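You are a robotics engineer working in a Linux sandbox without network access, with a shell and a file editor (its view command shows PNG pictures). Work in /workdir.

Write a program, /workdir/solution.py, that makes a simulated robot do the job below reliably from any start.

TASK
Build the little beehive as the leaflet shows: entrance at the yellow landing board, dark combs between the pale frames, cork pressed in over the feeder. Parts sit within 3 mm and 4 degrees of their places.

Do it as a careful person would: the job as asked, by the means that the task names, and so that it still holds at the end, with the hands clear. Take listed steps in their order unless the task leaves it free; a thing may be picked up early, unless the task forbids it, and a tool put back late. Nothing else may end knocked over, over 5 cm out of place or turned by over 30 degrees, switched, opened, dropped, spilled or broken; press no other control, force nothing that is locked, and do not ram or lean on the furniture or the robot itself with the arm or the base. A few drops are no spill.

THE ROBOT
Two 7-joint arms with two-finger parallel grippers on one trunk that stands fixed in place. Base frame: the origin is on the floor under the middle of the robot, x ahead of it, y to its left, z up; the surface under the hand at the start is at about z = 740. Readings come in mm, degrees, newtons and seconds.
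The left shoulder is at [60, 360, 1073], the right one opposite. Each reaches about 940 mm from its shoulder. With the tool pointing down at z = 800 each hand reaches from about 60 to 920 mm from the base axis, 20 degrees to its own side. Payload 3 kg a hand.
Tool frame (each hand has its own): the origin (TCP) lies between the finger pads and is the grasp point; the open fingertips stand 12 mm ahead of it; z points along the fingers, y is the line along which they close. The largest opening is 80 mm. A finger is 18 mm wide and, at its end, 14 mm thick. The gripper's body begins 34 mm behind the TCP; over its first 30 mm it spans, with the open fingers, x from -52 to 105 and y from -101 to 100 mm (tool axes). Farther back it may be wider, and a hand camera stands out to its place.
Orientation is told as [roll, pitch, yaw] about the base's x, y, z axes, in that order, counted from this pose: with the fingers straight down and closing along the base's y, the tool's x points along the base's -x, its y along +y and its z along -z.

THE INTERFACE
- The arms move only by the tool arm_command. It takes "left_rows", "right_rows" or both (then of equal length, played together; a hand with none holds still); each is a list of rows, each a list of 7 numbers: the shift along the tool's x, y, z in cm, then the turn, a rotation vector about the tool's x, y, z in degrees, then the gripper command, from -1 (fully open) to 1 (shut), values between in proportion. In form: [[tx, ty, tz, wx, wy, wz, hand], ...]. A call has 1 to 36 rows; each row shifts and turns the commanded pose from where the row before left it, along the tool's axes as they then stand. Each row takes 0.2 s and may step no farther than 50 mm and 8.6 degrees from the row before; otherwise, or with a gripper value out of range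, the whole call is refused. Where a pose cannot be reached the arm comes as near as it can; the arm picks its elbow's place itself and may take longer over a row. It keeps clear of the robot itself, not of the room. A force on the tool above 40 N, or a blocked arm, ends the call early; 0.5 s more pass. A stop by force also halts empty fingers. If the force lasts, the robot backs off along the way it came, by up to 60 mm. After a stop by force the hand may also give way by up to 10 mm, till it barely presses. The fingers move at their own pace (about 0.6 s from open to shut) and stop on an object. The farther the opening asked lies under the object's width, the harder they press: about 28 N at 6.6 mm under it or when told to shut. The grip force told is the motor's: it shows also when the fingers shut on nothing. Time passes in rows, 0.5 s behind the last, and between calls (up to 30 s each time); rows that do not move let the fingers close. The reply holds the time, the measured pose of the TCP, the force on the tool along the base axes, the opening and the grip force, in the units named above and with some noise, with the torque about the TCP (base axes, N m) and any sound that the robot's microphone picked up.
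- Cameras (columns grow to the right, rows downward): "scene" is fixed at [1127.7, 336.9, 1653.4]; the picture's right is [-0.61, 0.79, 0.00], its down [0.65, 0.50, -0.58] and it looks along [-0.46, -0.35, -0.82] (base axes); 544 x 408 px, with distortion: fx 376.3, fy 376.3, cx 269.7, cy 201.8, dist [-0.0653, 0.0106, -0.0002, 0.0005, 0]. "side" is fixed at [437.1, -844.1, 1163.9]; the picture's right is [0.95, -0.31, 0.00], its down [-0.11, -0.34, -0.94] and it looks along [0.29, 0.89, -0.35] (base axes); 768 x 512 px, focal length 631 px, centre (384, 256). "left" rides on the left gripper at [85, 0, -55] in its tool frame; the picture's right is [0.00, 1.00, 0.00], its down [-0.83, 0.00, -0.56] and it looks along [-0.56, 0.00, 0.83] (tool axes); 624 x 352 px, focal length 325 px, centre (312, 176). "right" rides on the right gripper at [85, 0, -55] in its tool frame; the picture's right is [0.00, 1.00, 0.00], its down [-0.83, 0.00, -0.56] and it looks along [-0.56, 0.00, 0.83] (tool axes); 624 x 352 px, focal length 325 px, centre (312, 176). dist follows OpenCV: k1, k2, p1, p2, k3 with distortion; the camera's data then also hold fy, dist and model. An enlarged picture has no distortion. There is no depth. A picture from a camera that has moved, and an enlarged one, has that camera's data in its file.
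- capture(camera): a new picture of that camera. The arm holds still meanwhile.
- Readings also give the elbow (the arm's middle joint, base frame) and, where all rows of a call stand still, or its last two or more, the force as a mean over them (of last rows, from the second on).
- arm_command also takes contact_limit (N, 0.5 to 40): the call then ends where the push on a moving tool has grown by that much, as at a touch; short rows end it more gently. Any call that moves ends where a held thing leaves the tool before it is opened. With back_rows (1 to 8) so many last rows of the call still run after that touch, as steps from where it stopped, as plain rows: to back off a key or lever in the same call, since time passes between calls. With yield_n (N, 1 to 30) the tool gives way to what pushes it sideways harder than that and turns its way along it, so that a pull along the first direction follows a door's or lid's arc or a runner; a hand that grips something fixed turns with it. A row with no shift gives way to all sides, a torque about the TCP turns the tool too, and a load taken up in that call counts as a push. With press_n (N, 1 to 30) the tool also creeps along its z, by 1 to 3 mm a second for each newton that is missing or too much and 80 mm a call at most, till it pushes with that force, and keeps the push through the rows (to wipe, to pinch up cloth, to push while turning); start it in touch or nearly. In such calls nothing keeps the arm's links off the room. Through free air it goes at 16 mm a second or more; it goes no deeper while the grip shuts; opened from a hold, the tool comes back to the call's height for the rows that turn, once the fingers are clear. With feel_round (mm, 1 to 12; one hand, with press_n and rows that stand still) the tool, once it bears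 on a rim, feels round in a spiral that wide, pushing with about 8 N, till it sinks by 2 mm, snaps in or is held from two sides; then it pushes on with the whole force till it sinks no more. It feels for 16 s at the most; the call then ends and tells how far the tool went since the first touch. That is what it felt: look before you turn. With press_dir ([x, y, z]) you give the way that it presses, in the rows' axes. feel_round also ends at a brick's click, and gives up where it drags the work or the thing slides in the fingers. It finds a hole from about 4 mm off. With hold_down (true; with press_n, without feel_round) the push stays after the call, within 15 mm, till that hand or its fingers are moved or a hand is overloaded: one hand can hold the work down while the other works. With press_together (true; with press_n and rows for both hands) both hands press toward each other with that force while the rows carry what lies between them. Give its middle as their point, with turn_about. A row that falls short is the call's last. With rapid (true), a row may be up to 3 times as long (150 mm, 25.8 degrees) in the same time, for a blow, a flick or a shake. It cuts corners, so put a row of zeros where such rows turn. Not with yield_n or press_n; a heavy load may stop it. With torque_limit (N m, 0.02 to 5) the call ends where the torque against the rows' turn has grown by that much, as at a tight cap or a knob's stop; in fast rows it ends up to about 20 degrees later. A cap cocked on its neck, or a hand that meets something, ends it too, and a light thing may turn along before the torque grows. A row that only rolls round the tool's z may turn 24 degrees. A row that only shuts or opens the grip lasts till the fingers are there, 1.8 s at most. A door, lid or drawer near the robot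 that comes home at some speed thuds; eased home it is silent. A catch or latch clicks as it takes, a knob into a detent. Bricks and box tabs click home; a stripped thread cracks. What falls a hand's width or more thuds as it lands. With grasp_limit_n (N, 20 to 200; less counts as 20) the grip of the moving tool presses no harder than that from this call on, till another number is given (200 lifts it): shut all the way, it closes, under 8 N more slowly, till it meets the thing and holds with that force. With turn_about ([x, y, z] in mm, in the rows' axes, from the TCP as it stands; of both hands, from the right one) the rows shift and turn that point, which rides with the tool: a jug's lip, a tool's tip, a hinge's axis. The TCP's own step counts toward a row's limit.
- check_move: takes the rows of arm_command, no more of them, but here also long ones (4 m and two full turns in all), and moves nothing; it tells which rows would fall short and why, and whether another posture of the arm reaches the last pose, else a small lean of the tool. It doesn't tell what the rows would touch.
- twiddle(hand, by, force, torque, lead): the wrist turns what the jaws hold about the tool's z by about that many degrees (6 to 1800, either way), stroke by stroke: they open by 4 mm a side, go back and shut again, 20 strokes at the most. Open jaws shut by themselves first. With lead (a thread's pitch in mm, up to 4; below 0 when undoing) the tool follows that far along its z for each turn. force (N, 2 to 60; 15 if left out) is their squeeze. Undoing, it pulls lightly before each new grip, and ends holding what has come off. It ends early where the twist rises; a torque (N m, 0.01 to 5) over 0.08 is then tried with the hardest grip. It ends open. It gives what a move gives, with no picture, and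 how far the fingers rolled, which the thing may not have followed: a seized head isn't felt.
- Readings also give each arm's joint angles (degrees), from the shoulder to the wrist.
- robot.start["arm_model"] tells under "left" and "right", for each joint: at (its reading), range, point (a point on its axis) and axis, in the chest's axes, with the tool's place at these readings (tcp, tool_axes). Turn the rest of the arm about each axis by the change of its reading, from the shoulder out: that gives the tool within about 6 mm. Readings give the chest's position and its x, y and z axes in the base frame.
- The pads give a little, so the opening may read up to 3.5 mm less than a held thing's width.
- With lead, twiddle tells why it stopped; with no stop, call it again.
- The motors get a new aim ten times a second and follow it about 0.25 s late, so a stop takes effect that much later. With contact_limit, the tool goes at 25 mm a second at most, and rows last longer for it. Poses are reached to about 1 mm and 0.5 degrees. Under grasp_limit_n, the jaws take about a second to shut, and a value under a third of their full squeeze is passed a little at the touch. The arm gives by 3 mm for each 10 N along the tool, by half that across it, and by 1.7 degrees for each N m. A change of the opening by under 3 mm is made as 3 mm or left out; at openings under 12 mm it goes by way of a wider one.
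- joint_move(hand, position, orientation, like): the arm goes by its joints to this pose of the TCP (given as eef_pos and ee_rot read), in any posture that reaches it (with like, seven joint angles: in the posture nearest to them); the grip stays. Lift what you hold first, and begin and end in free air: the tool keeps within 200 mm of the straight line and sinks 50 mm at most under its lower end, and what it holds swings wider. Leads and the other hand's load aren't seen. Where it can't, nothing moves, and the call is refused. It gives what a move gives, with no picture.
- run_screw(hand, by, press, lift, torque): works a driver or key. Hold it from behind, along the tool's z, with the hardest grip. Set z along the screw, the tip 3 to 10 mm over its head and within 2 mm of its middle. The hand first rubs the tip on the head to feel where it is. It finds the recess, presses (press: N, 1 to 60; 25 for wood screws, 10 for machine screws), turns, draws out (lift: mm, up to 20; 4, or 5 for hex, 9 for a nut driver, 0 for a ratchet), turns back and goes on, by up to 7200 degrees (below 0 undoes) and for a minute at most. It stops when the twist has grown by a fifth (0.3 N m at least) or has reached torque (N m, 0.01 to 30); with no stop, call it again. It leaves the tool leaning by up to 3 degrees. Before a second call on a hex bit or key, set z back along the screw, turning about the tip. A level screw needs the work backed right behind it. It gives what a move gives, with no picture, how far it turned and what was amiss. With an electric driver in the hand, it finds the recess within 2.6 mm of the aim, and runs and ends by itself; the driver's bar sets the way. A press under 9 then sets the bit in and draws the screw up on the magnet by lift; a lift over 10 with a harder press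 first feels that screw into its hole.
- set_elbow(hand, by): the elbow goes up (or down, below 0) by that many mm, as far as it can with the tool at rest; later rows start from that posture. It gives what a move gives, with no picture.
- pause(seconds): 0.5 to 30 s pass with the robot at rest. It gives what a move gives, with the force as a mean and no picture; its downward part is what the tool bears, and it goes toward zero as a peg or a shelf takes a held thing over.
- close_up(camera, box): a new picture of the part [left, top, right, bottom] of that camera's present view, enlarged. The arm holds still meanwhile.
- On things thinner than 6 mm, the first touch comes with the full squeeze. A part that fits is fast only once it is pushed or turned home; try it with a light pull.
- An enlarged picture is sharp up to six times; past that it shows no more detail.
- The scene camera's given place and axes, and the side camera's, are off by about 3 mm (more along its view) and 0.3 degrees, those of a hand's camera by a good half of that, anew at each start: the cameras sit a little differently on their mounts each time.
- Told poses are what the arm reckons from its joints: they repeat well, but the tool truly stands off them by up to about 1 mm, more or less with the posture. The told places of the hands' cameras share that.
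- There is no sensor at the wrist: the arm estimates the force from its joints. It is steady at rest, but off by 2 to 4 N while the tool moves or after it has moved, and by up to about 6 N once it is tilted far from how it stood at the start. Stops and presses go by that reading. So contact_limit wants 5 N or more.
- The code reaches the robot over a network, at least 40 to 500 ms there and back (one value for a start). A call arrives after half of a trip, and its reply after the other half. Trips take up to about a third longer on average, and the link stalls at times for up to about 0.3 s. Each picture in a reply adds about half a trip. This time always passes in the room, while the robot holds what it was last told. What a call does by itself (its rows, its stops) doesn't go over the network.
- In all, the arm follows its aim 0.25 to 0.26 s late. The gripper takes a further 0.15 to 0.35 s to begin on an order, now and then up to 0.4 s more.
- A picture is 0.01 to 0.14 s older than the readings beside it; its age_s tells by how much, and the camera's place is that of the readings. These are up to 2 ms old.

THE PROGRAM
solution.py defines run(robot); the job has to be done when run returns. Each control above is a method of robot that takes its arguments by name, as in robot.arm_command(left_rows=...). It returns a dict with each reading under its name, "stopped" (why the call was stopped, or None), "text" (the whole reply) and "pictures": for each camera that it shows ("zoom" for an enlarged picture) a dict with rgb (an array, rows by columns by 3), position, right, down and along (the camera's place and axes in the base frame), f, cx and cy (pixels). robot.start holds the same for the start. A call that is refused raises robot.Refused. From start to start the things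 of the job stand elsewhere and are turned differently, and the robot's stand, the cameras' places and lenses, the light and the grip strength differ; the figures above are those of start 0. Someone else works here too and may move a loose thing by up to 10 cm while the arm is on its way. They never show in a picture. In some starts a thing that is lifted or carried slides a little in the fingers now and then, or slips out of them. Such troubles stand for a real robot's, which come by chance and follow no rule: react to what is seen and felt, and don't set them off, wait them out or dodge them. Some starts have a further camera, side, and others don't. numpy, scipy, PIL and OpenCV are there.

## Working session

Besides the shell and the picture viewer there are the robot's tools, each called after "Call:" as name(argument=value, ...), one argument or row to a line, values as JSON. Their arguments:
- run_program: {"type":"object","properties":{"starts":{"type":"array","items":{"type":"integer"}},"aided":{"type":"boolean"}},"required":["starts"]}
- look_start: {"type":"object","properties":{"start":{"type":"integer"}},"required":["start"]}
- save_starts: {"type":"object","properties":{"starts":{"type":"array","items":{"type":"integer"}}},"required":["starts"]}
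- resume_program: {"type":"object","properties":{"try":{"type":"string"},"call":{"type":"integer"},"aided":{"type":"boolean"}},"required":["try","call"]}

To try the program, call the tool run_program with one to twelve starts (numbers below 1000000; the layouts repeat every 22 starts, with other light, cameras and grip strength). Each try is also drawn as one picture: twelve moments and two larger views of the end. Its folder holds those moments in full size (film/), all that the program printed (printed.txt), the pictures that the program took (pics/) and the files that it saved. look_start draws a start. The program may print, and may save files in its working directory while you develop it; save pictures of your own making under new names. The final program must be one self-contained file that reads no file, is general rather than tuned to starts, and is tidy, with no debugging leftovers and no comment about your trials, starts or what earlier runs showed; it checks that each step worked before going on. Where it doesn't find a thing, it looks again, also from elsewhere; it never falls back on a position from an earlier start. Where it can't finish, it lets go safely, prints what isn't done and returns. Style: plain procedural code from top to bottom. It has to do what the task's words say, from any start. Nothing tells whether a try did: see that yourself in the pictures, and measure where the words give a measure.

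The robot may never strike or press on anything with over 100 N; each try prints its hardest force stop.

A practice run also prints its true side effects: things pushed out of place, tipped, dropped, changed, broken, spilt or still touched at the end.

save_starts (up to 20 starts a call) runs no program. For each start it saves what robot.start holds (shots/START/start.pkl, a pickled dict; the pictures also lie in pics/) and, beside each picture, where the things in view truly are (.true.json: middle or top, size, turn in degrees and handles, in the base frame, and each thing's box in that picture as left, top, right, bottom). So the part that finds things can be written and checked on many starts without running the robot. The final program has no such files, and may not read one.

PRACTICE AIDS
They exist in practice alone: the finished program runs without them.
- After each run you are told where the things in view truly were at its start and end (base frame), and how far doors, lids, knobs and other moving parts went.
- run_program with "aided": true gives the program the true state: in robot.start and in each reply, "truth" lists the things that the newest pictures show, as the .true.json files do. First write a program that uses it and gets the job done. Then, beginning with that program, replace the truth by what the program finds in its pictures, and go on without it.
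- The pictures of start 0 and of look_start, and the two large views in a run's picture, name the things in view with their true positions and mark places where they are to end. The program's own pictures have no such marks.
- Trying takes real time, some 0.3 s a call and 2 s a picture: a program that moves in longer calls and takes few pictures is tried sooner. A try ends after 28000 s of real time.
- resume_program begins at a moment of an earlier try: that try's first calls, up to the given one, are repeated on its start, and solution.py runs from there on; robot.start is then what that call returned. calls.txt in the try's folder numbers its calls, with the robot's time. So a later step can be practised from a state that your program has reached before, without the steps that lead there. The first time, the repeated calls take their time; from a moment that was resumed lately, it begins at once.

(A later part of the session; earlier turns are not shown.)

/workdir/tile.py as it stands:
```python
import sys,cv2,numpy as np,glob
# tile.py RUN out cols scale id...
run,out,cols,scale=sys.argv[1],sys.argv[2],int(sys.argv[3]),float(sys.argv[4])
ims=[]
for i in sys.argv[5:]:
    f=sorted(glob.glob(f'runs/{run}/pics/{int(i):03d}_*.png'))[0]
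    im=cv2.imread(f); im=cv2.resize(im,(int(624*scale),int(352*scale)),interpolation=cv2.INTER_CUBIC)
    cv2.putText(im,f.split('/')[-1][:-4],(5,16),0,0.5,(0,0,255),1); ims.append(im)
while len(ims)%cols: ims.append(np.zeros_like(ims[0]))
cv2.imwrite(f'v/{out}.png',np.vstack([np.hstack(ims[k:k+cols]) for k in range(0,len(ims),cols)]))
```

Call:
run_program(
  starts=[0],
)

```text
start 0: the program crashed; ended at 526 s after 301 calls; force stops 1, the hardest at 40 N; side effects: hive cover is still touched; picture: runs/011_start0/film.png
truly, at the start (base frame, mm): hive floor middle [846.0, 10.0, 802.0], turned -96.0 degrees; long wall middle [729.0, 327.0, 802.0], turned 115.0 degrees; long wall middle [777.0, 349.0, 802.0], turned 115.0 degrees; entrance wall middle [638.0, 285.0, 802.0], turned -65.0 degrees; vent wall middle [685.0, 307.0, 802.0], turned -65.0 degrees; foundation frame middle [616.0, -391.0, 794.0], turned -5.0 degrees; comb frame middle [628.0, -241.0, 794.0], turned -5.0 degrees; comb frame middle [632.0, -191.0, 794.0], turned -5.0 degrees; foundation frame middle [620.0, -341.0, 794.0], turned -5.0 degrees; frame feeder middle [624.0, -291.0, 794.0], turned -5.0 degrees; inner cover middle [644.0, 11.0, 757.0], turned -82.0 degrees; hive roof middle [828.0, -302.0, 780.0], turned -90.0 degrees; cork middle [705.0, 164.0, 752.0], turned -85.0 degrees; slotted stand middle [709.0, 318.0, 754.0], turned -65.0 degrees; slotted stand middle [624.0, -291.0, 754.0], turned -5.0 degrees
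truly, at the end (base frame, mm): hive floor middle [673.0, -14.0, 802.0], turned -100.0 degrees; long wall middle [608.0, -22.0, 812.0], turned -100.0 degrees; long wall middle [731.0, -44.0, 812.0], turned 80.0 degrees; entrance wall middle [687.0, 63.0, 812.0], turned -10.0 degrees; vent wall middle [652.0, -127.0, 812.0], turned -10.0 degrees; foundation frame middle [663.0, -64.0, 812.0], turned -10.0 degrees; comb frame middle [674.0, -2.0, 812.0], turned -10.0 degrees; comb frame middle [670.0, -33.0, 812.0], turned -10.0 degrees; foundation frame middle [680.0, 31.0, 812.0], turned -10.0 degrees; frame feeder middle [658.0, -96.0, 812.0], turned -10.0 degrees; inner cover middle [700.0, 580.0, 763.0], turned 0.0 degrees; hive roof middle [828.0, -302.0, 780.0], turned -90.0 degrees; cork middle [705.0, 164.0, 752.0], turned -85.0 degrees; slotted stand middle [709.0, 318.0, 754.0], turned -65.0 degrees; slotted stand middle [624.0, -291.0, 754.0], turned -5.0 degrees
 #290 t506.2 r n4 [681.   31.7 898.2   0.    0.9 -10.1] err [ 0.7  0.6 -0.2  0.2  0.1 -0. ] F [ 0.9 -1.4 -0.5] w 19.3 
  #291 t508.2 r n7 [ 680.9   31.3 1009.8    0.     0.9  -10.2] err [0.8 0.2 0.2 0.2 0.1 0.1] F [ 0.4 -0.4 -1.4] w 19.3 
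#293 hive left [ 670.08  -32.12  740.12    0.06    0.09 -100.32] 0.86
#293 hive right [ 670.51  -32.71  740.16    0.07    0.08 -100.12] 0.85
#293 seat pale frame 2 [ 0.04  0.13  0.58  3.16 -0.42  0.07] 0.88
  #294 t513.7 r n18 [ 546.4 -207.5 1107.7    0.1  -27.1   54.6] err [-0.   1.4  0.1  0.1 -0.1  0.4] F [ 0.4  1.2 -0.1] w 80.1 
  #295 t518.3 l n18 [700.  580.1 979.   -0.1   0.2  -0. ] err [ 0.   0.1  1.   0.1  0.2 -0.1] F [-1.6 -1.4  0.1] w 42.0 
#296 confirm cover [700.7  579.74 740.04   0.    -0.    -0.3 ] 0.94 0.95 [700.01 580.   740.     0.     0.    -0.1 ]
  #297 t521.0 l n9 [700.9 580.5 816.1   0.1  -0.   -0.5] err [-0.2  0.8  0.9 -0.1  0.   0.2] F [-1.1  0.2 -0.6] w 42.0 
#298 confirm cover [700.53 580.18 740.03  -0.    -0.01  -0.26] 0.85 0.86 [700.7  579.74 740.04   0.    -0.    -0.3 ]
  #299 t524.1 l n8 [700.9 580.4 766.8   0.2   0.   -0.5] err [-0.4  0.2  0.2 -0.2 -0.   0.2] F [-1.4 -0.2  0.5] w 42.0 
  #300 t525.2 l n1 [700.8 580.4 766.9   0.2   0.   -0.5] err [-0.3  0.2  0.1 -0.2 -0.   0.2] F [-1.4 -0.5  0.9] w 25.8 stopped in row 1 (left hand): the force on the tool passed its limit at 40 N (the readings are from after the 
  #301 t526.2 l n4 [700.3 580.3 779.6   0.1  -0.   -0.5] err [ 0.2  0.1 15.4 -0.1 -0.   0.2] F [-2.  -1.2 -0.4] w 25.5 stopped in row 2 (left hand): the held thing left the tool; the commanded pose is now the measured one
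Setback: the cover is stuck
Traceback (most recent call last):
  File "solution.py", line 1134, in run
    _run(Counted(robot))
    ~~~~^^^^^^^^^^^^^^^^
  File "solution.py", line 1087, in run
    attempt(robot, lower_onto, "left", "cover", [pose((0, 0, 119))], 6)
    ~~~~~~~^^^^^^^^^^^^^^^^^^^^^^^^^^^^^^^^^^^^^^^^^^^^^^^^^^^^^^^^^^^^
  File "solution.py", line 1054, in attempt
    return step(robot, *arguments)
  File "solution.py", line 1002, in lower_onto
    goal = take(robot, side, name, [places["floor"] @ seat for seat in seats])
  File "solution.py", line 749, in take
    raise Setback(f"the {name} is stuck")
<run_path>.Setback: the cover is stuck
```

```bash
cd /workdir && sed -n '28,400p' runs/011_start0/printed.txt | grep -v "^  #" | cut -c1-200 | head -190; grep -n "stopped" runs/011_start0/printed.txt | cut -c1-250
```

```text
#26 confirm floor [844.83  -8.71 739.9    0.     0.01 -96.47] 0.88 0.93 [844.54  -7.78 740.     0.     0.   -96.22]
#28 confirm floor [845.1   -8.87 739.87   0.     0.01 -96.42] 0.89 0.90 [844.83  -8.71 739.9    0.     0.01 -96.47]
#41 confirm floor [668.2  -30.24 739.94   0.     0.   -99.75] 0.84 0.88 [665.34 -29.63 740.     0.     0.   -99.9 ]
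#41 calibrate left floor [668.05 -30.23 739.98   0.01   0.01 -99.93] [ 0.98  1.98 -5.05  0.03 -0.13  0.1 ] [0.88 0.81 0.9  0.87]
#50 confirm floor [668.57 -31.44 739.97   0.02   0.01 -99.78] 0.84 0.98 [668.05 -30.23 739.98   0.01   0.01 -99.93]
#50 calibrate right floor [668.26 -30.67 740.04   0.01   0.01 -99.86] [ 0.66  1.14 -0.16  0.17 -0.02  0.14] [0.86 0.86 0.87 0.84]
#53 confirm long wall 1 [732.92 328.61 855.03   0.01  -0.   114.53] 0.94 1.00 [732.14 326.01 855.     0.     0.   114.86]
#55 confirm long wall 1 [733.12 328.38 855.08   0.06  -0.   114.56] 0.85 0.95 [732.92 328.61 855.03   0.01  -0.   114.53]
#62 hive right [668.11 -30.93 740.06   0.     0.01 -99.89] 0.86
#62 hive left [ 667.79  -29.82  739.83    0.02   -0.   -100.13] 0.93
#62 held long wall 1 [  -0.32    3.53  -19.81 -179.99   -0.33    0.08] 0.66 [  0.    3.5 -20.  180.    0.   -0. ] each [0.73 0.63]
#65 hive right [668.2  -30.86 739.94   0.02  -0.01 -99.89] 0.84
#65 hive left [ 668.16  -29.69  739.82    0.02   -0.01 -100.14] 0.93
#65 held long wall 1 [  -0.07    3.24  -20.02 -179.99   -0.38    0.08] 0.62 [  -0.32    3.53  -19.81 -179.99   -0.33    0.08] each [0.72 0.57]
#70 hive right [667.06 -30.85 739.87   0.01  -0.01 -99.86] 0.83
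#70 hive left [ 667.19  -29.07  739.56    0.01   -0.01 -100.34] 0.96
#70 held long wall 1 [ -0.15   3.42 -19.63 179.99  -0.12   0.09] 0.51 [  -0.07    3.24  -20.02 -179.99   -0.38    0.08] each [0.74 0.41]
#70 entered True [ 0.44  0.73 91.38 -0.02 -0.26  0.36]
#71 down [ 1.38  0.88  1.08 -0.02 -0.06  0.36]
#76 hive right [668.05 -30.61 739.92   0.    -0.   -99.89] 0.83
#76 hive left [668.03 -29.88 739.77   0.03   0.02 -99.96] 0.86
#76 seat long wall 1 [ 0.38 -0.55  0.43  0.3   0.13 -0.01] 0.86
#78 confirm long wall 2 [780.15 350.1  855.02   0.05  -0.   114.52] 0.89 1.00 [779.13 347.   855.     0.     0.   114.84]
#80 confirm long wall 2 [780.27 350.07 855.1    0.02   0.01 114.56] 0.78 0.81 [780.15 350.1  855.02   0.05  -0.   114.52]
#87 hive right [668.01 -30.43 740.07   0.03   0.03 -99.88] 0.85
#87 hive left [ 668.59  -29.96  740.01    0.02    0.03 -100.32] 0.88
#87 held long wall 2 [  0.58   3.69 -20.66 179.98  -0.48   0.09] 0.61 [  0.    3.5 -20.  180.    0.   -0. ] each [0.76 0.58]
#90 hive right [667.9  -30.6  740.28   0.01   0.03 -99.9 ] 0.84
#90 hive left [ 668.74  -30.    740.17    0.01    0.03 -100.51] 0.90
#90 held long wall 2 [  0.16   3.69 -21.23 179.94  -0.24   0.03] 0.60 [  0.58   3.69 -20.66 179.98  -0.48   0.09] each [0.77 0.56]
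#96 hive right [ 669.47  -29.74  740.31    0.      0.05 -100.2 ] 0.84
#96 hive left [ 670.42  -29.17  740.06   -0.      0.06 -100.78] 0.93
#96 held long wall 2 [ -0.03   3.91 -20.43 179.91  -0.22  -0.2 ] 0.57 [  0.16   3.69 -21.23 179.94  -0.24   0.03] each [0.75 0.53]
#96 entered True [-0.23  1.   90.45  0.11 -0.02  0.48]
#97 down [ 0.06  0.83  0.06 -0.09  0.08  0.38]
#102 hive right [ 669.64  -29.73  740.27    0.      0.05 -100.28] 0.84
#102 hive left [ 669.68  -28.86  739.94    0.01    0.06 -100.43] 0.86
#102 seat long wall 2 [ 0.06 -0.13  0.05 -0.94  0.06 -0.09] 0.88
#104 confirm entrance wall [638.54 284.93 855.02   0.08   0.   114.54] 0.96 0.86 [638.83 283.56 855.     0.     0.   114.28]
#106 confirm entrance wall [638.72 284.62 854.98   0.04  -0.   114.51] 0.96 0.72 [638.54 284.93 855.02   0.08   0.   114.54]
#113 hive right [ 669.67  -29.59  740.26    0.02    0.05 -100.3 ] 0.84
#113 hive left [ 669.44  -29.17  740.24    0.04    0.05 -100.25] 0.85
#113 held entrance wall [   0.66    0.09  -18.62 -179.98   -0.38   -0.1 ] 0.80 [  0.  -0. -18. 180.   0.  -0.] each [0.88 0.76]
#116 hive right [ 669.71  -29.79  740.25    0.04    0.04 -100.29] 0.83
#116 hive left [ 669.55  -29.07  740.      0.06    0.03 -100.25] 0.85
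#116 held entrance wall [  0.89  -0.02 -18.7  179.99  -0.72  -0.26] 0.65 [   0.66    0.09  -18.62 -179.98   -0.38   -0.1 ] each [0.88 0.53]
#121 hive right [ 669.58  -29.26  740.31    0.06    0.04 -100.1 ] 0.86
#121 hive left [ 669.3   -28.68  740.31    0.08    0.01 -100.08] 0.87
#121 held entrance wall [   0.8     0.23  -18.41 -179.94   -0.43   -0.21] 0.63 [  0.89  -0.02 -18.7  179.99  -0.72  -0.26] each [0.9  0.52]
#121 entered True [-0.69 -0.73 91.38  0.07 -0.15 -0.21]
#122 down [-1.08 -0.09  0.08  0.07 -0.15 -0.21]
#127 hive right [ 670.18  -29.41  740.25    0.08   -0.01 -100.42] 0.83
#127 hive left [ 670.02  -28.69  740.16    0.08    0.02 -100.32] 0.80
#127 seat entrance wall [ 0.58 -0.09  0.13 -0.34  0.09 -0.24] 0.91
#129 confirm vent wall [686.08 306.82 855.02   0.04   0.   114.52] 1.00 1.00 [685.53 305.06 855.     0.     0.   114.33]
#131 confirm vent wall [685.92 306.48 855.05  -0.02   0.01 114.57] 0.95 0.83 [686.08 306.82 855.02   0.04   0.   114.52]
#138 hive right [ 670.07  -29.35  740.28    0.08    0.01 -100.36] 0.83
#138 hive left [ 670.06  -28.8   740.      0.07    0.01 -100.43] 0.87
#138 held vent wall [  0.75   0.09 -18.69 179.97  -0.38  -0.02] 0.73 [  0.  -0. -18. 180.   0.  -0.] each [0.97 0.61]
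#141 hive right [ 670.09  -29.32  740.16    0.07    0.   -100.39] 0.81
#141 hive left [ 670.26  -28.59  739.98    0.06   -0.   -100.47] 0.86
#141 held vent wall [  0.71   0.14 -18.1  179.97  -0.28   0.02] 0.63 [  0.75   0.09 -18.69 179.97  -0.38  -0.02] each [0.95 0.47]
#148 hive right [ 669.98  -29.12  739.88    0.06   -0.01 -100.44] 0.70
#148 hive left [ 670.09  -28.64  740.06    0.06   -0.   -100.57] 0.91
#148 held vent wall [  0.75   0.18 -18.71 180.    -0.66  -0.1 ] 0.71 [  0.71   0.14 -18.1  179.97  -0.28   0.02] each [0.94 0.6 ]
#148 entered True [ 0.99 -0.2  91.95  0.09  0.3   0.27]
#149 down [ 1.12 -0.02  1.05  0.19  0.2   0.37]
#154 hive right [ 669.92  -29.11  739.99    0.06   -0.01 -100.45] 0.87
#154 hive left [ 669.83  -28.66  739.82    0.06   -0.   -100.49] 0.87
#154 seat vent wall [ 0.47  0.07  0.38 -0.79 -0.07  0.03] 0.98
#157 confirm feeder [ 625.4  -291.39  839.      0.28   -0.01   -4.76] 0.88 1.00 [ 625.75 -292.58  839.      0.      0.     -5.39]
#159 confirm feeder [ 625.31 -291.43  839.07    0.35   -0.01   -4.73] 0.79 0.99 [ 625.4  -291.39  839.      0.28   -0.01   -4.76]
#166 hive left [ 669.84  -28.79  739.84    0.06    0.02 -100.54] 0.84
#166 hive right [ 670.11  -29.04  740.22    0.07    0.02 -100.46] 0.91
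#166 held feeder [  0.98  -0.2    2.47 179.94  -0.01 179.96] 0.73 [ -0.   0.   3. 180.   0. 180.] each [0.75 0.71]
#169 hive left [ 669.77  -28.53  740.14    0.07    0.03 -100.57] 0.84
#169 hive right [ 670.2   -29.13  740.27    0.08    0.03 -100.45] 0.88
#169 held feeder [  0.84  -0.42   2.55 179.9    0.16 179.9 ] 0.70 [  0.98  -0.2    2.47 179.94  -0.01 179.96] each [0.7  0.71]
#172 hive left [ 669.8   -28.55  740.13    0.09    0.05 -100.57] 0.83
#172 hive right [ 670.28  -29.23  740.06    0.09    0.05 -100.46] 0.92
#172 held feeder [   0.55   -0.23    2.69  179.9     0.54 -179.99] 0.69 [  0.84  -0.42   2.55 179.9    0.16 179.9 ] each [0.84 0.57]
#177 hive left [ 670.16  -28.79  740.      0.11    0.06 -100.47] 0.77
#177 hive right [ 670.46  -29.17  740.25    0.1     0.05 -100.31] 0.94
#177 held feeder [  0.7   -0.13   2.53 179.9    0.4  180.  ] 0.68 [   0.55   -0.23    2.69  179.9     0.54 -179.99] each [0.83 0.58]
#177 entered True [ 0.61  1.12  9.37 -0.25 -0.01 -0.29]
#182 hive left [ 669.93  -30.15  740.03    0.1     0.05 -100.52] 0.87
#182 hive right [ 670.29  -30.3   740.3     0.09    0.06 -100.42] 0.84
#182 seat feeder [-0.08  0.76  1.87 -0.19  0.17 -0.04] 0.82
#184 confirm comb 1 [ 633.91 -191.69  839.01    0.      0.    175.24] 0.89 0.97 [ 633.82 -192.62  839.      0.      0.    175.45]
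#186 confirm comb 1 [ 633.94 -191.77  839.01   -0.04    0.    175.26] 0.89 0.94 [ 633.91 -191.69  839.01    0.      0.    175.24]
#193 hive left [ 669.74  -29.96  740.28    0.09    0.07 -100.54] 0.88
#193 hive right [ 670.13  -30.47  740.33    0.09    0.06 -100.39] 0.85
#193 held comb 1 [  0.36  -0.34   1.73 179.99  -0.39  -0.03] 0.77 [  0.  -0.   3. 180.   0.  -0.] each [0.78 0.76]
#196 hive left [ 669.64  -30.08  740.25    0.09    0.07 -100.54] 0.88
#196 hive right [ 670.01  -30.52  740.36    0.08    0.06 -100.38] 0.88
#196 held comb 1 [  1.01  -0.16   1.87 179.97  -0.38  -0.08] 0.78 [  0.36  -0.34   1.73 179.99  -0.39  -0.03] each [0.8  0.78]
#199 hive left [ 669.76  -30.02  740.33    0.08    0.06 -100.52] 0.78
#199 hive right [ 669.99  -30.68  740.51    0.09    0.06 -100.29] 0.86
#199 held comb 1 [  1.18  -0.41   1.31 179.98  -0.5   -0.02] 0.68 [  1.01  -0.16   1.87 179.97  -0.38  -0.08] each [0.87 0.6 ]
#205 hive left [ 669.7   -29.94  740.48    0.09    0.07 -100.51] 0.76
#205 hive right [ 670.45  -30.75  740.48    0.08    0.07 -100.25] 0.94
#205 held comb 1 [  0.68  -0.25   1.4  179.99  -0.7   -0.05] 0.70 [  1.18  -0.41   1.31 179.98  -0.5   -0.02] each [0.95 0.6 ]
#205 entered True [-0.05 -0.46  9.32  0.16  0.12 -0.19]
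#210 hive left [ 669.65  -29.82  740.4     0.08    0.08 -100.53] 0.87
#210 hive right [ 670.09  -30.42  740.41    0.08    0.08 -100.4 ] 0.88
#210 seat comb 1 [-0.93 -0.28  0.41  0.55 -0.2  -0.05] 0.90
#212 confirm comb 2 [ 629.44 -241.4   838.98    0.     -0.    175.21] 0.93 0.92 [ 629.74 -243.12  839.      0.      0.    175.54]
#214 confirm comb 2 [ 629.71 -241.76  838.98    0.04    0.    175.24] 0.89 0.96 [ 629.44 -241.4   838.98    0.     -0.    175.21]
#221 hive left [ 669.73  -29.87  740.36    0.08    0.08 -100.52] 0.86
#221 hive right [ 670.1   -30.55  740.35    0.07    0.06 -100.38] 0.86
#221 held comb 2 [   0.87   -0.15    2.04 -179.99   -0.36   -0.04] 0.74 [  0.  -0.   3. 180.   0.  -0.] each [0.84 0.71]
#224 hive left [ 669.81  -29.98  740.24    0.08    0.07 -100.52] 0.88
#224 hive right [ 670.    -30.32  740.31    0.07    0.07 -100.41] 0.86
#224 held comb 2 [  1.26   0.05   2.05 179.97  -0.37   0.02] 0.73 [   0.87   -0.15    2.04 -179.99   -0.36   -0.04] each [0.77 0.71]
#227 hive left [ 669.71  -30.02  740.25    0.07    0.08 -100.53] 0.73
#227 hive right [ 670.06  -30.38  740.53    0.08    0.07 -100.39] 0.85
#227 held comb 2 [  1.07  -0.23   1.69 179.98  -0.49  -0.03] 0.75 [  1.26   0.05   2.05 179.97  -0.37   0.02] each [0.91 0.67]
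#232 hive left [ 669.55  -29.89  740.49    0.08    0.08 -100.53] 0.67
#232 hive right [ 670.1   -30.38  740.35    0.07    0.08 -100.31] 0.84
#232 held comb 2 [  1.17  -0.25   1.91 179.97  -0.48   0.02] 0.72 [  1.07  -0.23   1.69 179.98  -0.49  -0.03] each [1.  0.6]
#232 entered True [ 1.21  0.31  9.81  0.05  0.01 -0.21]
#237 hive left [ 669.37  -31.19  740.24    0.07    0.07 -100.54] 0.86
#237 hive right [ 669.69  -31.78  740.35    0.07    0.07 -100.39] 0.89
#237 seat comb 2 [ 0.54 -0.28  0.44  0.15 -0.2  -0.16] 0.89
#239 confirm pale frame 1 [ 616.93 -391.07  839.03   -0.01    0.    175.21] 0.92 0.99 [ 617.63 -392.06  839.      0.      0.    175.2 ]
#241 confirm pale frame 1 [ 616.83 -390.96  839.1     0.01    0.01  175.26] 0.93 0.96 [ 616.93 -391.07  839.03   -0.01    0.    175.21]
#248 hive left [ 669.3   -31.05  740.29    0.07    0.08 -100.53] 0.85
#248 hive right [ 669.64  -31.5   740.3     0.07    0.06 -100.43] 0.92
#248 held pale frame 1 [   0.09    0.22    0.68 -179.95    0.76   -0.21] 0.55 [  0.  -0.   3. 180.   0.  -0.] each [0.43 0.6 ]
#251 hive left [ 669.33  -31.21  740.24    0.06    0.06 -100.55] 0.87
#251 hive right [ 669.75  -31.74  740.34    0.06    0.05 -100.44] 0.90
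#251 held pale frame 1 [  -0.25    0.03   -1.64 -179.89    0.22   -0.22] 0.54 [   0.09    0.22    0.68 -179.95    0.76   -0.21] each [0.47 0.58]
#254 hive left [ 669.27  -31.11  740.27    0.06    0.06 -100.55] 0.77
#254 hive right [ 669.87  -31.79  740.35    0.06    0.07 -100.44] 0.87
#254 held pale frame 1 [   0.19   -0.     -3.79 -179.89   -2.04   -0.22] 0.34 [  -0.25    0.03   -1.64 -179.89    0.22   -0.22] each [0.34 0.36]
#259 hive left [ 670.09  -31.37  740.32    0.06    0.09 -100.3 ] 0.74
#259 hive right [ 670.83  -31.96  740.3     0.06    0.09 -100.13] 0.82
#259 held pale frame 1 [   2.1     0.28   -5.85 -179.89   -3.31   -0.16] 0.38 [  -0.25    0.03   -1.64 -179.89    0.22   -0.22] each [0.6  0.31]
#259 entered True [ 0.64 -0.21 14.19  0.3   0.02 -0.15]
#264 hive left [ 670.14  -31.26  740.31    0.05    0.1  -100.3 ] 0.86
#264 hive right [ 670.43  -31.92  740.06    0.05    0.08 -100.15] 0.86
#264 seat pale frame 1 [-0.42  0.2   0.45  2.85  0.16 -0.13] 0.81
#266 confirm pale frame 2 [ 621.03 -341.2   839.04    0.      0.    175.27] 1.00 1.00 [ 621.69 -342.28  839.      0.      0.    175.33]
#268 confirm pale frame 2 [ 620.91 -341.26  839.1    -0.04    0.01  175.28] 0.83 0.97 [ 621.03 -341.2   839.04    0.      0.    175.27]
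#275 hive left [ 670.17  -31.4   740.16    0.05    0.1  -100.29] 0.87
#275 hive right [ 670.52  -32.16  740.48    0.06    0.09 -100.12] 0.83
#275 held pale frame 2 [  -0.02   -0.39    1.9  -179.94   -0.46   -0.09] 0.66 [  0.  -0.   3. 180.   0.  -0.] each [0.8  0.62]
#278 hive left [ 670.07  -31.22  740.42    0.06    0.11 -100.28] 0.86
#278 hive right [ 670.43  -32.02  740.46    0.06    0.07 -100.12] 0.88
#278 held pale frame 2 [   0.11   -0.23    2.01 -179.87   -0.51    0.03] 0.69 [  -0.02   -0.39    1.9  -179.94   -0.46   -0.09] each [0.8  0.64]
#281 hive left [ 670.06  -31.18  740.39    0.05    0.08 -100.27] 0.67
#281 hive right [ 670.43  -31.52  740.23    0.06    0.07 -100.27] 0.91
#281 held pale frame 2 [   0.02   -0.11    1.95 -179.86   -0.91    0.14] 0.63 [   0.11   -0.23    2.01 -179.87   -0.51    0.03] each [0.92 0.48]
#288 hive left [ 669.96  -31.26  740.2     0.06    0.08 -100.24] 0.65
#288 hive right [ 670.5   -31.83  740.1     0.06    0.08 -100.32] 0.84
#288 held pale frame 2 [   0.12   -0.25    1.81 -179.86   -1.2     0.14] 0.60 [   0.02   -0.11    1.95 -179.86   -0.91    0.14] each [0.87 0.47]
#288 entered True [ 1.72 -0.1  10.41 -0.18  0.54  0.07]
#293 hive left [ 670.08  -32.12  740.12    0.06    0.09 -100.32] 0.86
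#293 hive right [ 670.51  -32.71  740.16    0.07    0.08 -100.12] 0.85
#293 seat pale frame 2 [ 0.04  0.13  0.58  3.16 -0.42  0.07] 0.88
#296 confirm cover [700.7  579.74 740.04   0.    -0.    -0.3 ] 0.94 0.95 [700.01 580.   740.     0.     0.    -0.1 ]
#298 confirm cover [700.53 580.18 740.03  -0.    -0.01  -0.26] 0.85 0.86 [700.7  579.74 740.04   0.    -0.    -0.3 ]
Setback: the cover is stuck
Traceback (most recent call last):
  File "solution.py", line 1134, in run
    _run(Counted(robot))
    ~~~~^^^^^^^^^^^^^^^^
  File "solution.py", line 1087, in run
    attempt(robot, lower_onto, "left", "cover", [pose((0, 0, 119))], 6)
    ~~~~~~~^^^^^^^^^^^^^^^^^^^^^^^^^^^^^^^^^^^^^^^^^^^^^^^^^^^^^^^^^^^^
  File "solution.py", line 1054, in attempt
    return step(robot, *arguments)
  File "solution.py", line 1002, in lower_onto
    goal = take(robot, side, name, [places["floor"] @ seat for seat in seats])
  File "solution.py", line 749, in take
    raise Setback(f"the {name} is stuck")
<run_path>.Setback: the cover is stuck
144:  #122 t260.3 l n20 [687.6  65.4 847.    0.    0.5 -10.5] err [-0.9 -0.1 -0.7  0.  -0.2 -0. ] F [-1.3 -0.3  1.8] w 9.0 stopped in row 20 (left hand): the force on the tool changed by as much as was asked; the commanded pose now l
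360:  #300 t525.2 l n1 [700.8 580.4 766.9   0.2   0.   -0.5] err [-0.3  0.2  0.1 -0.2 -0.   0.2] F [-1.4 -0.5  0.9] w 25.8 stopped in row 1 (left hand): the force on the tool passed its limit at 40 N (the readings are from after the 
361:  #301 t526.2 l n4 [700.3 580.3 779.6   0.1  -0.   -0.5] err [ 0.2  0.1 15.4 -0.1 -0.   0.2] F [-2.  -1.2 -0.4] w 25.5 stopped in row 2 (left hand): the held thing left the tool; the commanded pose is now the measured one
```

View /workdir/runs/011_start0/film.png

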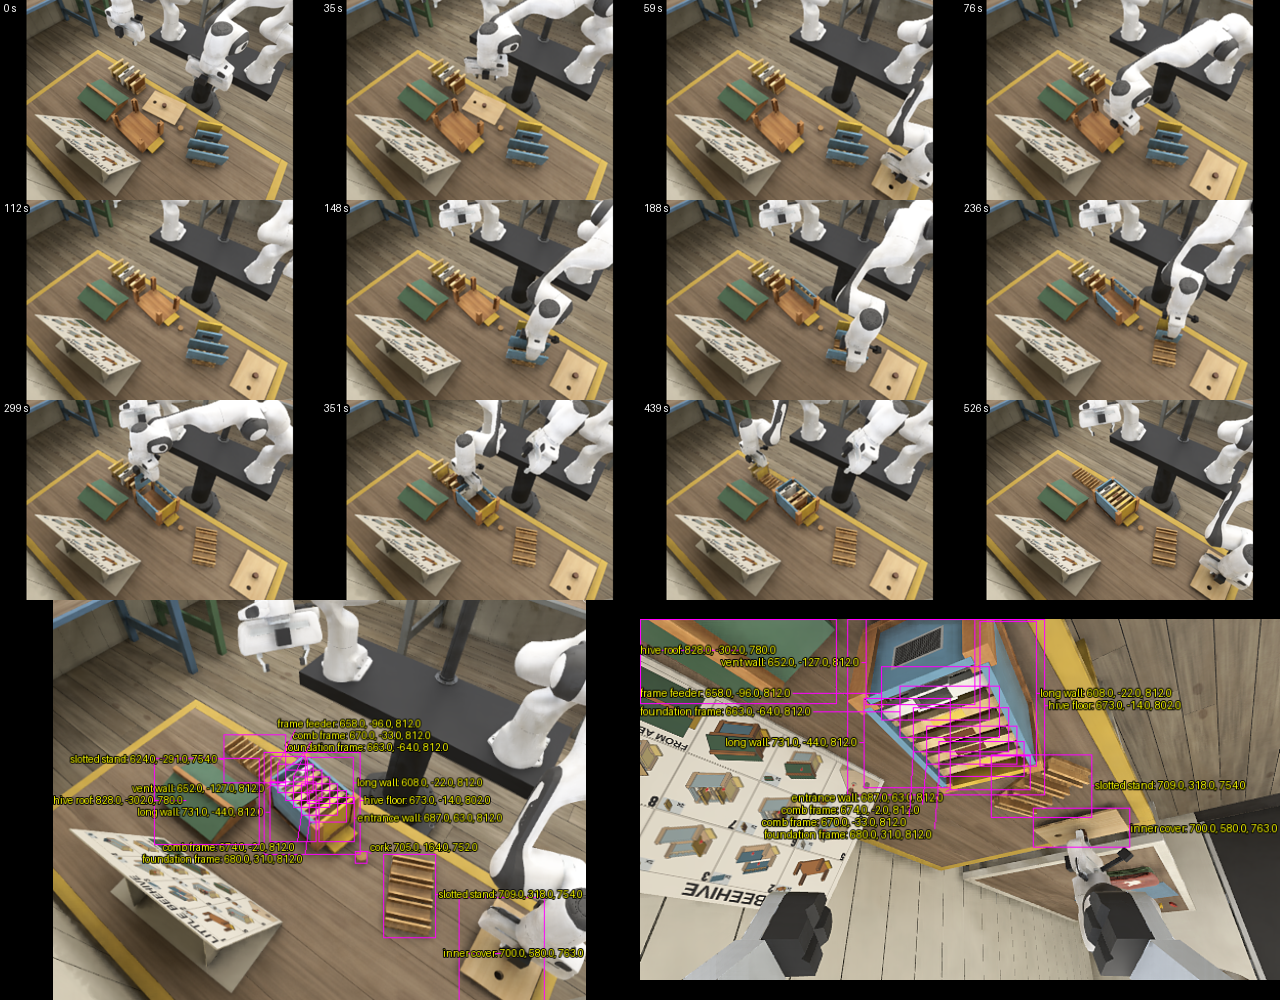

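```bash
cd /workdir && sed -n '20,32p' runs/011_start0/printed.txt | cut -c1-200; grep -n "#24[2-9]\|#25[0-9]\|#26[0-4]" runs/011_start0/printed.txt | cut -c1-220; ls runs/011_start0/pics | grep png | tr '\n' ' '; ls v runs/007_start0
```

```text
  #11 t35.3 l n20 [619.9  -1.9 976.9  -0.2   3.1  30. ] err [-0.5 -0.2 -0.1  0.2  0.1 -0. ] F [-0.1  0.3  1.5] w 80.1 
#12 confirm cover [644.37  11.55 739.97  -0.     0.   -83.09] 0.57 0.98 [644.95  12.81 739.99  -0.     0.   -82.22]
#12 calibrate left cover [644.77  11.11 739.98   0.    -0.   -82.37] [-0.09  1.94 -4.26  0.03  0.07  0.03] [0.96 0.86 0.96]
  #13 t41.5 l n21 [644.4  11.3 979.8  -0.1   0.  -82.5] err [ 0.2 -0.3  0.2  0.1  0.   0.1] F [-2.2 -1.5  0.2] w 42.0 
#14 confirm cover [644.51  10.8  739.98   0.     0.   -82.37] 0.94 0.89 [644.77  11.11 740.     0.     0.   -82.37]
  #15 t44.2 l n9 [644.2  10.7 817.4  -0.1  -0.  -82.4] err [-0.1 -0.3 -0.4  0.1 -0.   0. ] F [-1.3 -1.  -0.7] w 42.0 
#16 confirm cover [643.56  11.36 739.96  -0.     0.   -82.33] 0.64 0.88 [644.51  10.8  739.98   0.     0.   -82.37]
  #17 t47.2 l n8 [643.   11.4 766.9  -0.1  -0.  -82.4] err [ 0.1 -0.6  0.1  0.1  0.   0.1] F [-1.1 -0.4  0.4] w 42.0 
  #18 t49.0 l n1 [643.1  11.6 767.1  -0.1   0.  -82.5] err [ 0.3 -0.4 -0.1  0.1  0.   0.2] F [-1.1 -0.3  0.3] w 25.5 
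  #19 t50.4 l n4 [643.7  11.3 795.2  -0.1  -0.  -82.4] err [-0.1  0.1 -0.2  0.1  0.   0.1] F [-0.8 -0.6 -2.4] w 25.5 
  #20 t52.8 l n9 [643.2  11.6 980.4  -0.1  -0.  -82.4] err [ 0.3 -0.3 -0.4  0.1  0.   0.1] F [-2.2 -1.  -1.8] w 25.5 
  #21 t59.0 l n27 [699.9 580.  791.7   0.2  -0.2  -0.1] err [ 0.1  0.   0.3 -0.2 -0.2  0.1] F [-0.3 -1.7 -1.9] w 25.5 
  #22 t61.7 l n10 [700.1 580.  767.   -0.    0.2  -0.1] err [-0.1  0.  -1.  -0.   0.2  0.1] F [-1.6 -0.9  1.3] w 25.5 
290:  #242 t438.6 r n8 [ 616.4 -391.1  842.    -0.    -0.2   -4.4] err [ 0.4 -0.2  0.1 -0.  -0.2 -0.3] F [ 0.1 -1.1  2.6] w 32.5 
291:  #243 t439.8 r n1 [ 616.4 -391.1  842.1    0.    -0.2   -4.5] err [ 0.4 -0.2  0.  -0.  -0.2 -0.2] F [ 0.  -1.1  2.8] w 15.1 
292:  #244 t441.2 r n4 [ 616.9 -390.9  869.9   -0.    -0.2   -4.4] err [-0.1  0.1  0.2 -0.  -0.2 -0.3] F [ 0.  -1.  -1.2] w 15.1 
293:  #245 t443.3 r n7 [ 615.9 -390.6  979.9   -0.    -0.2   -4.4] err [ 1.   0.3  0.1 -0.  -0.2 -0.3] F [ 0.  -0.4 -1.2] w 15.1 
294:  #246 t446.7 r n14 [663.2 -63.2 996.3   0.   -0.3 -10.2] err [ 0.4  0.2  0.   0.1 -0.2 -0.2] F [ 0.7 -0.2  1.2] w 14.8 
295:#248 hive left [ 669.3   -31.05  740.29    0.07    0.08 -100.53] 0.85
296:#248 hive right [ 669.64  -31.5   740.3     0.07    0.06 -100.43] 0.92
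297:#248 held pale frame 1 [   0.09    0.22    0.68 -179.95    0.76   -0.21] 0.55 [  0.  -0.   3. 180.   0.  -0.] each [0.43 0.6 ]
298:  #249 t448.4 r n2 [663.3 -63.2 969.2   0.4  -0.6 -10.7] err [ 0.3  0.1 -0.3 -0.3  0.2  0.1] F [0.2 0.  1.8] w 14.8 
299:#251 hive left [ 669.33  -31.21  740.24    0.06    0.06 -100.55] 0.87
300:#251 hive right [ 669.75  -31.74  740.34    0.06    0.05 -100.44] 0.90
301:#251 held pale frame 1 [  -0.25    0.03   -1.64 -179.89    0.22   -0.22] 0.54 [   0.09    0.22    0.68 -179.95    0.76   -0.21] each [0.47 0.58]
302:  #252 t453.5 r n19 [663.6 -63.3 884.1  -0.   -0.3 -10.7] err [-0.1 -0.  -0.4  0.2 -0.   0. ] F [-1.3 -1.2  3.4] w 14.8 
303:#254 hive left [ 669.27  -31.11  740.27    0.06    0.06 -100.55] 0.77
304:#254 hive right [ 669.87  -31.79  740.35    0.06    0.07 -100.44] 0.87
305:#254 held pale frame 1 [   0.19   -0.     -3.79 -179.89   -2.04   -0.22] 0.34 [  -0.25    0.03   -1.64 -179.89    0.22   -0.22] each [0.34 0.36]
306:  #255 t455.4 r n3 [664.  -63.7 880.5   0.3  -2.6 -10.7] err [ 0.7 -0.2 -0.2 -0.1  0.2  0. ] F [-3.2  1.4  1.5] w 14.8 
307:  #256 t456.6 r n3 [664.7 -63.6 880.3   0.3  -2.7 -10.7] err [ 0.6 -0.2 -0.4 -0.1  0.1  0. ] F [-3.9  0.7  1.8] w 14.8 
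308:  #257 t461.8 r n23 [664.2 -63.3 868.8  -0.1  -0.3 -10.5] err [-0.4  0.1 -4.3  0.3 -0.  -0.2] F [-2.1 -1.   8.5] w 14.8 
309:#259 hive left [ 670.09  -31.37  740.32    0.06    0.09 -100.3 ] 0.74
310:#259 hive right [ 670.83  -31.96  740.3     0.06    0.09 -100.13] 0.82
311:#259 held pale frame 1 [   2.1     0.28   -5.85 -179.89   -3.31   -0.16] 0.38 [  -0.25    0.03   -1.64 -179.89    0.22   -0.22] each [0.6  0.31]
312:#259 entered True [ 0.64 -0.21 14.19  0.3   0.02 -0.15]
313:  #260 t464.1 r n1 [664.5 -63.  869.3   0.   -0.3 -10.5] err [-0.7  0.5 -4.8  0.2 -0.  -0.2] F [-0.6  0.1  4.3] w 18.8 
314:  #261 t465.6 r n4 [663.2 -63.6 894.7  -0.1  -0.3 -10.5] err [ 0.5 -0.4 -0.2  0.3 -0.  -0.2] F [-0.9 -0.2  0.1] w 18.8 
315:  #262 t467.6 r n7 [ 663.6  -63.8 1010.7   -0.1   -0.3  -10.5] err [ 0.1 -0.5 -0.7  0.3 -0.  -0.2] F [-0.7  0.3  0.1] w 18.8 
316:#264 hive left [ 670.14  -31.26  740.31    0.05    0.1  -100.3 ] 0.86
317:#264 hive right [ 670.43  -31.92  740.06    0.05    0.08 -100.15] 0.86
318:#264 seat pale frame 1 [-0.42  0.2   0.45  2.85  0.16 -0.13] 0.81
000_left.png 000_right.png 000_scene.png 000_side.png 004_right.png 008_left.png 011_left.png 013_left.png 016_left.png 019_left.png 021_left.png 036_left.png 038_left.png 048_left.png 050_left.png 053_left.png 055_left.png 059_right.png 062_right.png 064_right.png 067_right.png 071_left.png 073_left.png 080_right.png 082_left.png 084_right.png 085_left.png 090_right.png 091_left.png 097_right.png 098_left.png 100_left.png 103_left.png 110_right.png 111_left.png 113_right.png 114_left.png 120_right.png 121_left.png 126_right.png 128_left.png 130_left.png 132_left.png 139_right.png 140_left.png 142_right.png 143_left.png 148_right.png 149_left.png 154_right.png 155_left.png 158_left.png 160_left.png 167_right.png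 168_left.png 170_right.png 171_left.png 178_right.png 179_left.png 184_right.png 185_left.png 189_right.png 191_right.png 198_left.png 199_right.png 201_left.png 202_right.png 204_left.png 205_right.png 209_left.png 210_right.png 215_left.png 216_right.png 218_right.png 220_right.png 226_left.png 227_right.png 230_left.png 231_right.png 233_left.png 234_right.png 239_left.png 240_right.png 245_left.png 246_right.png 248_right.png 250_right.png 256_left.png 257_right.png 259_left.png 260_right.png 263_left.png 264_right.png 268_left.png 269_right.png 273_left.png 274_right.png 276_right.png 278_right.png 285_left.png 286_right.png 288_left.png 289_right.png 291_left.png 292_right.png 297_left.png 298_right.png 302_left.png 303_right.png 305_right.png 307_right.png 313_left.png 314_right.png 317_left.png 318_right.png 320_left.png 321_right.png 327_left.png 328_right.png 332_left.png 333_right.png 337_left.png 339_left.png runs/007_start0:
calls.txt
f0.pkl
f1.pkl
f2.pkl
f3.pkl
f4.pkl
film
film.png
k0.pkl
p0.pkl
p1.pkl
pics
printed.txt
solution.py
u0.pkl
u1.pkl
w0.pkl

v:
l0.png
l1.png
l2.png
l3.png
leaf.png
m.png
m2.png
m3.png
r0.png
r1.png
r2.png
r3.png
r4.png
r5.png
r6.png
r7.png
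r8.png
r9.png
side.png
t.png
u0.png
u1.png
w0.png
```

```bash
cd /workdir && python3 tile.py 011_start0 t 2 1.4 285 286 291 292 297 298 337 339
```

```text
(no output)
```

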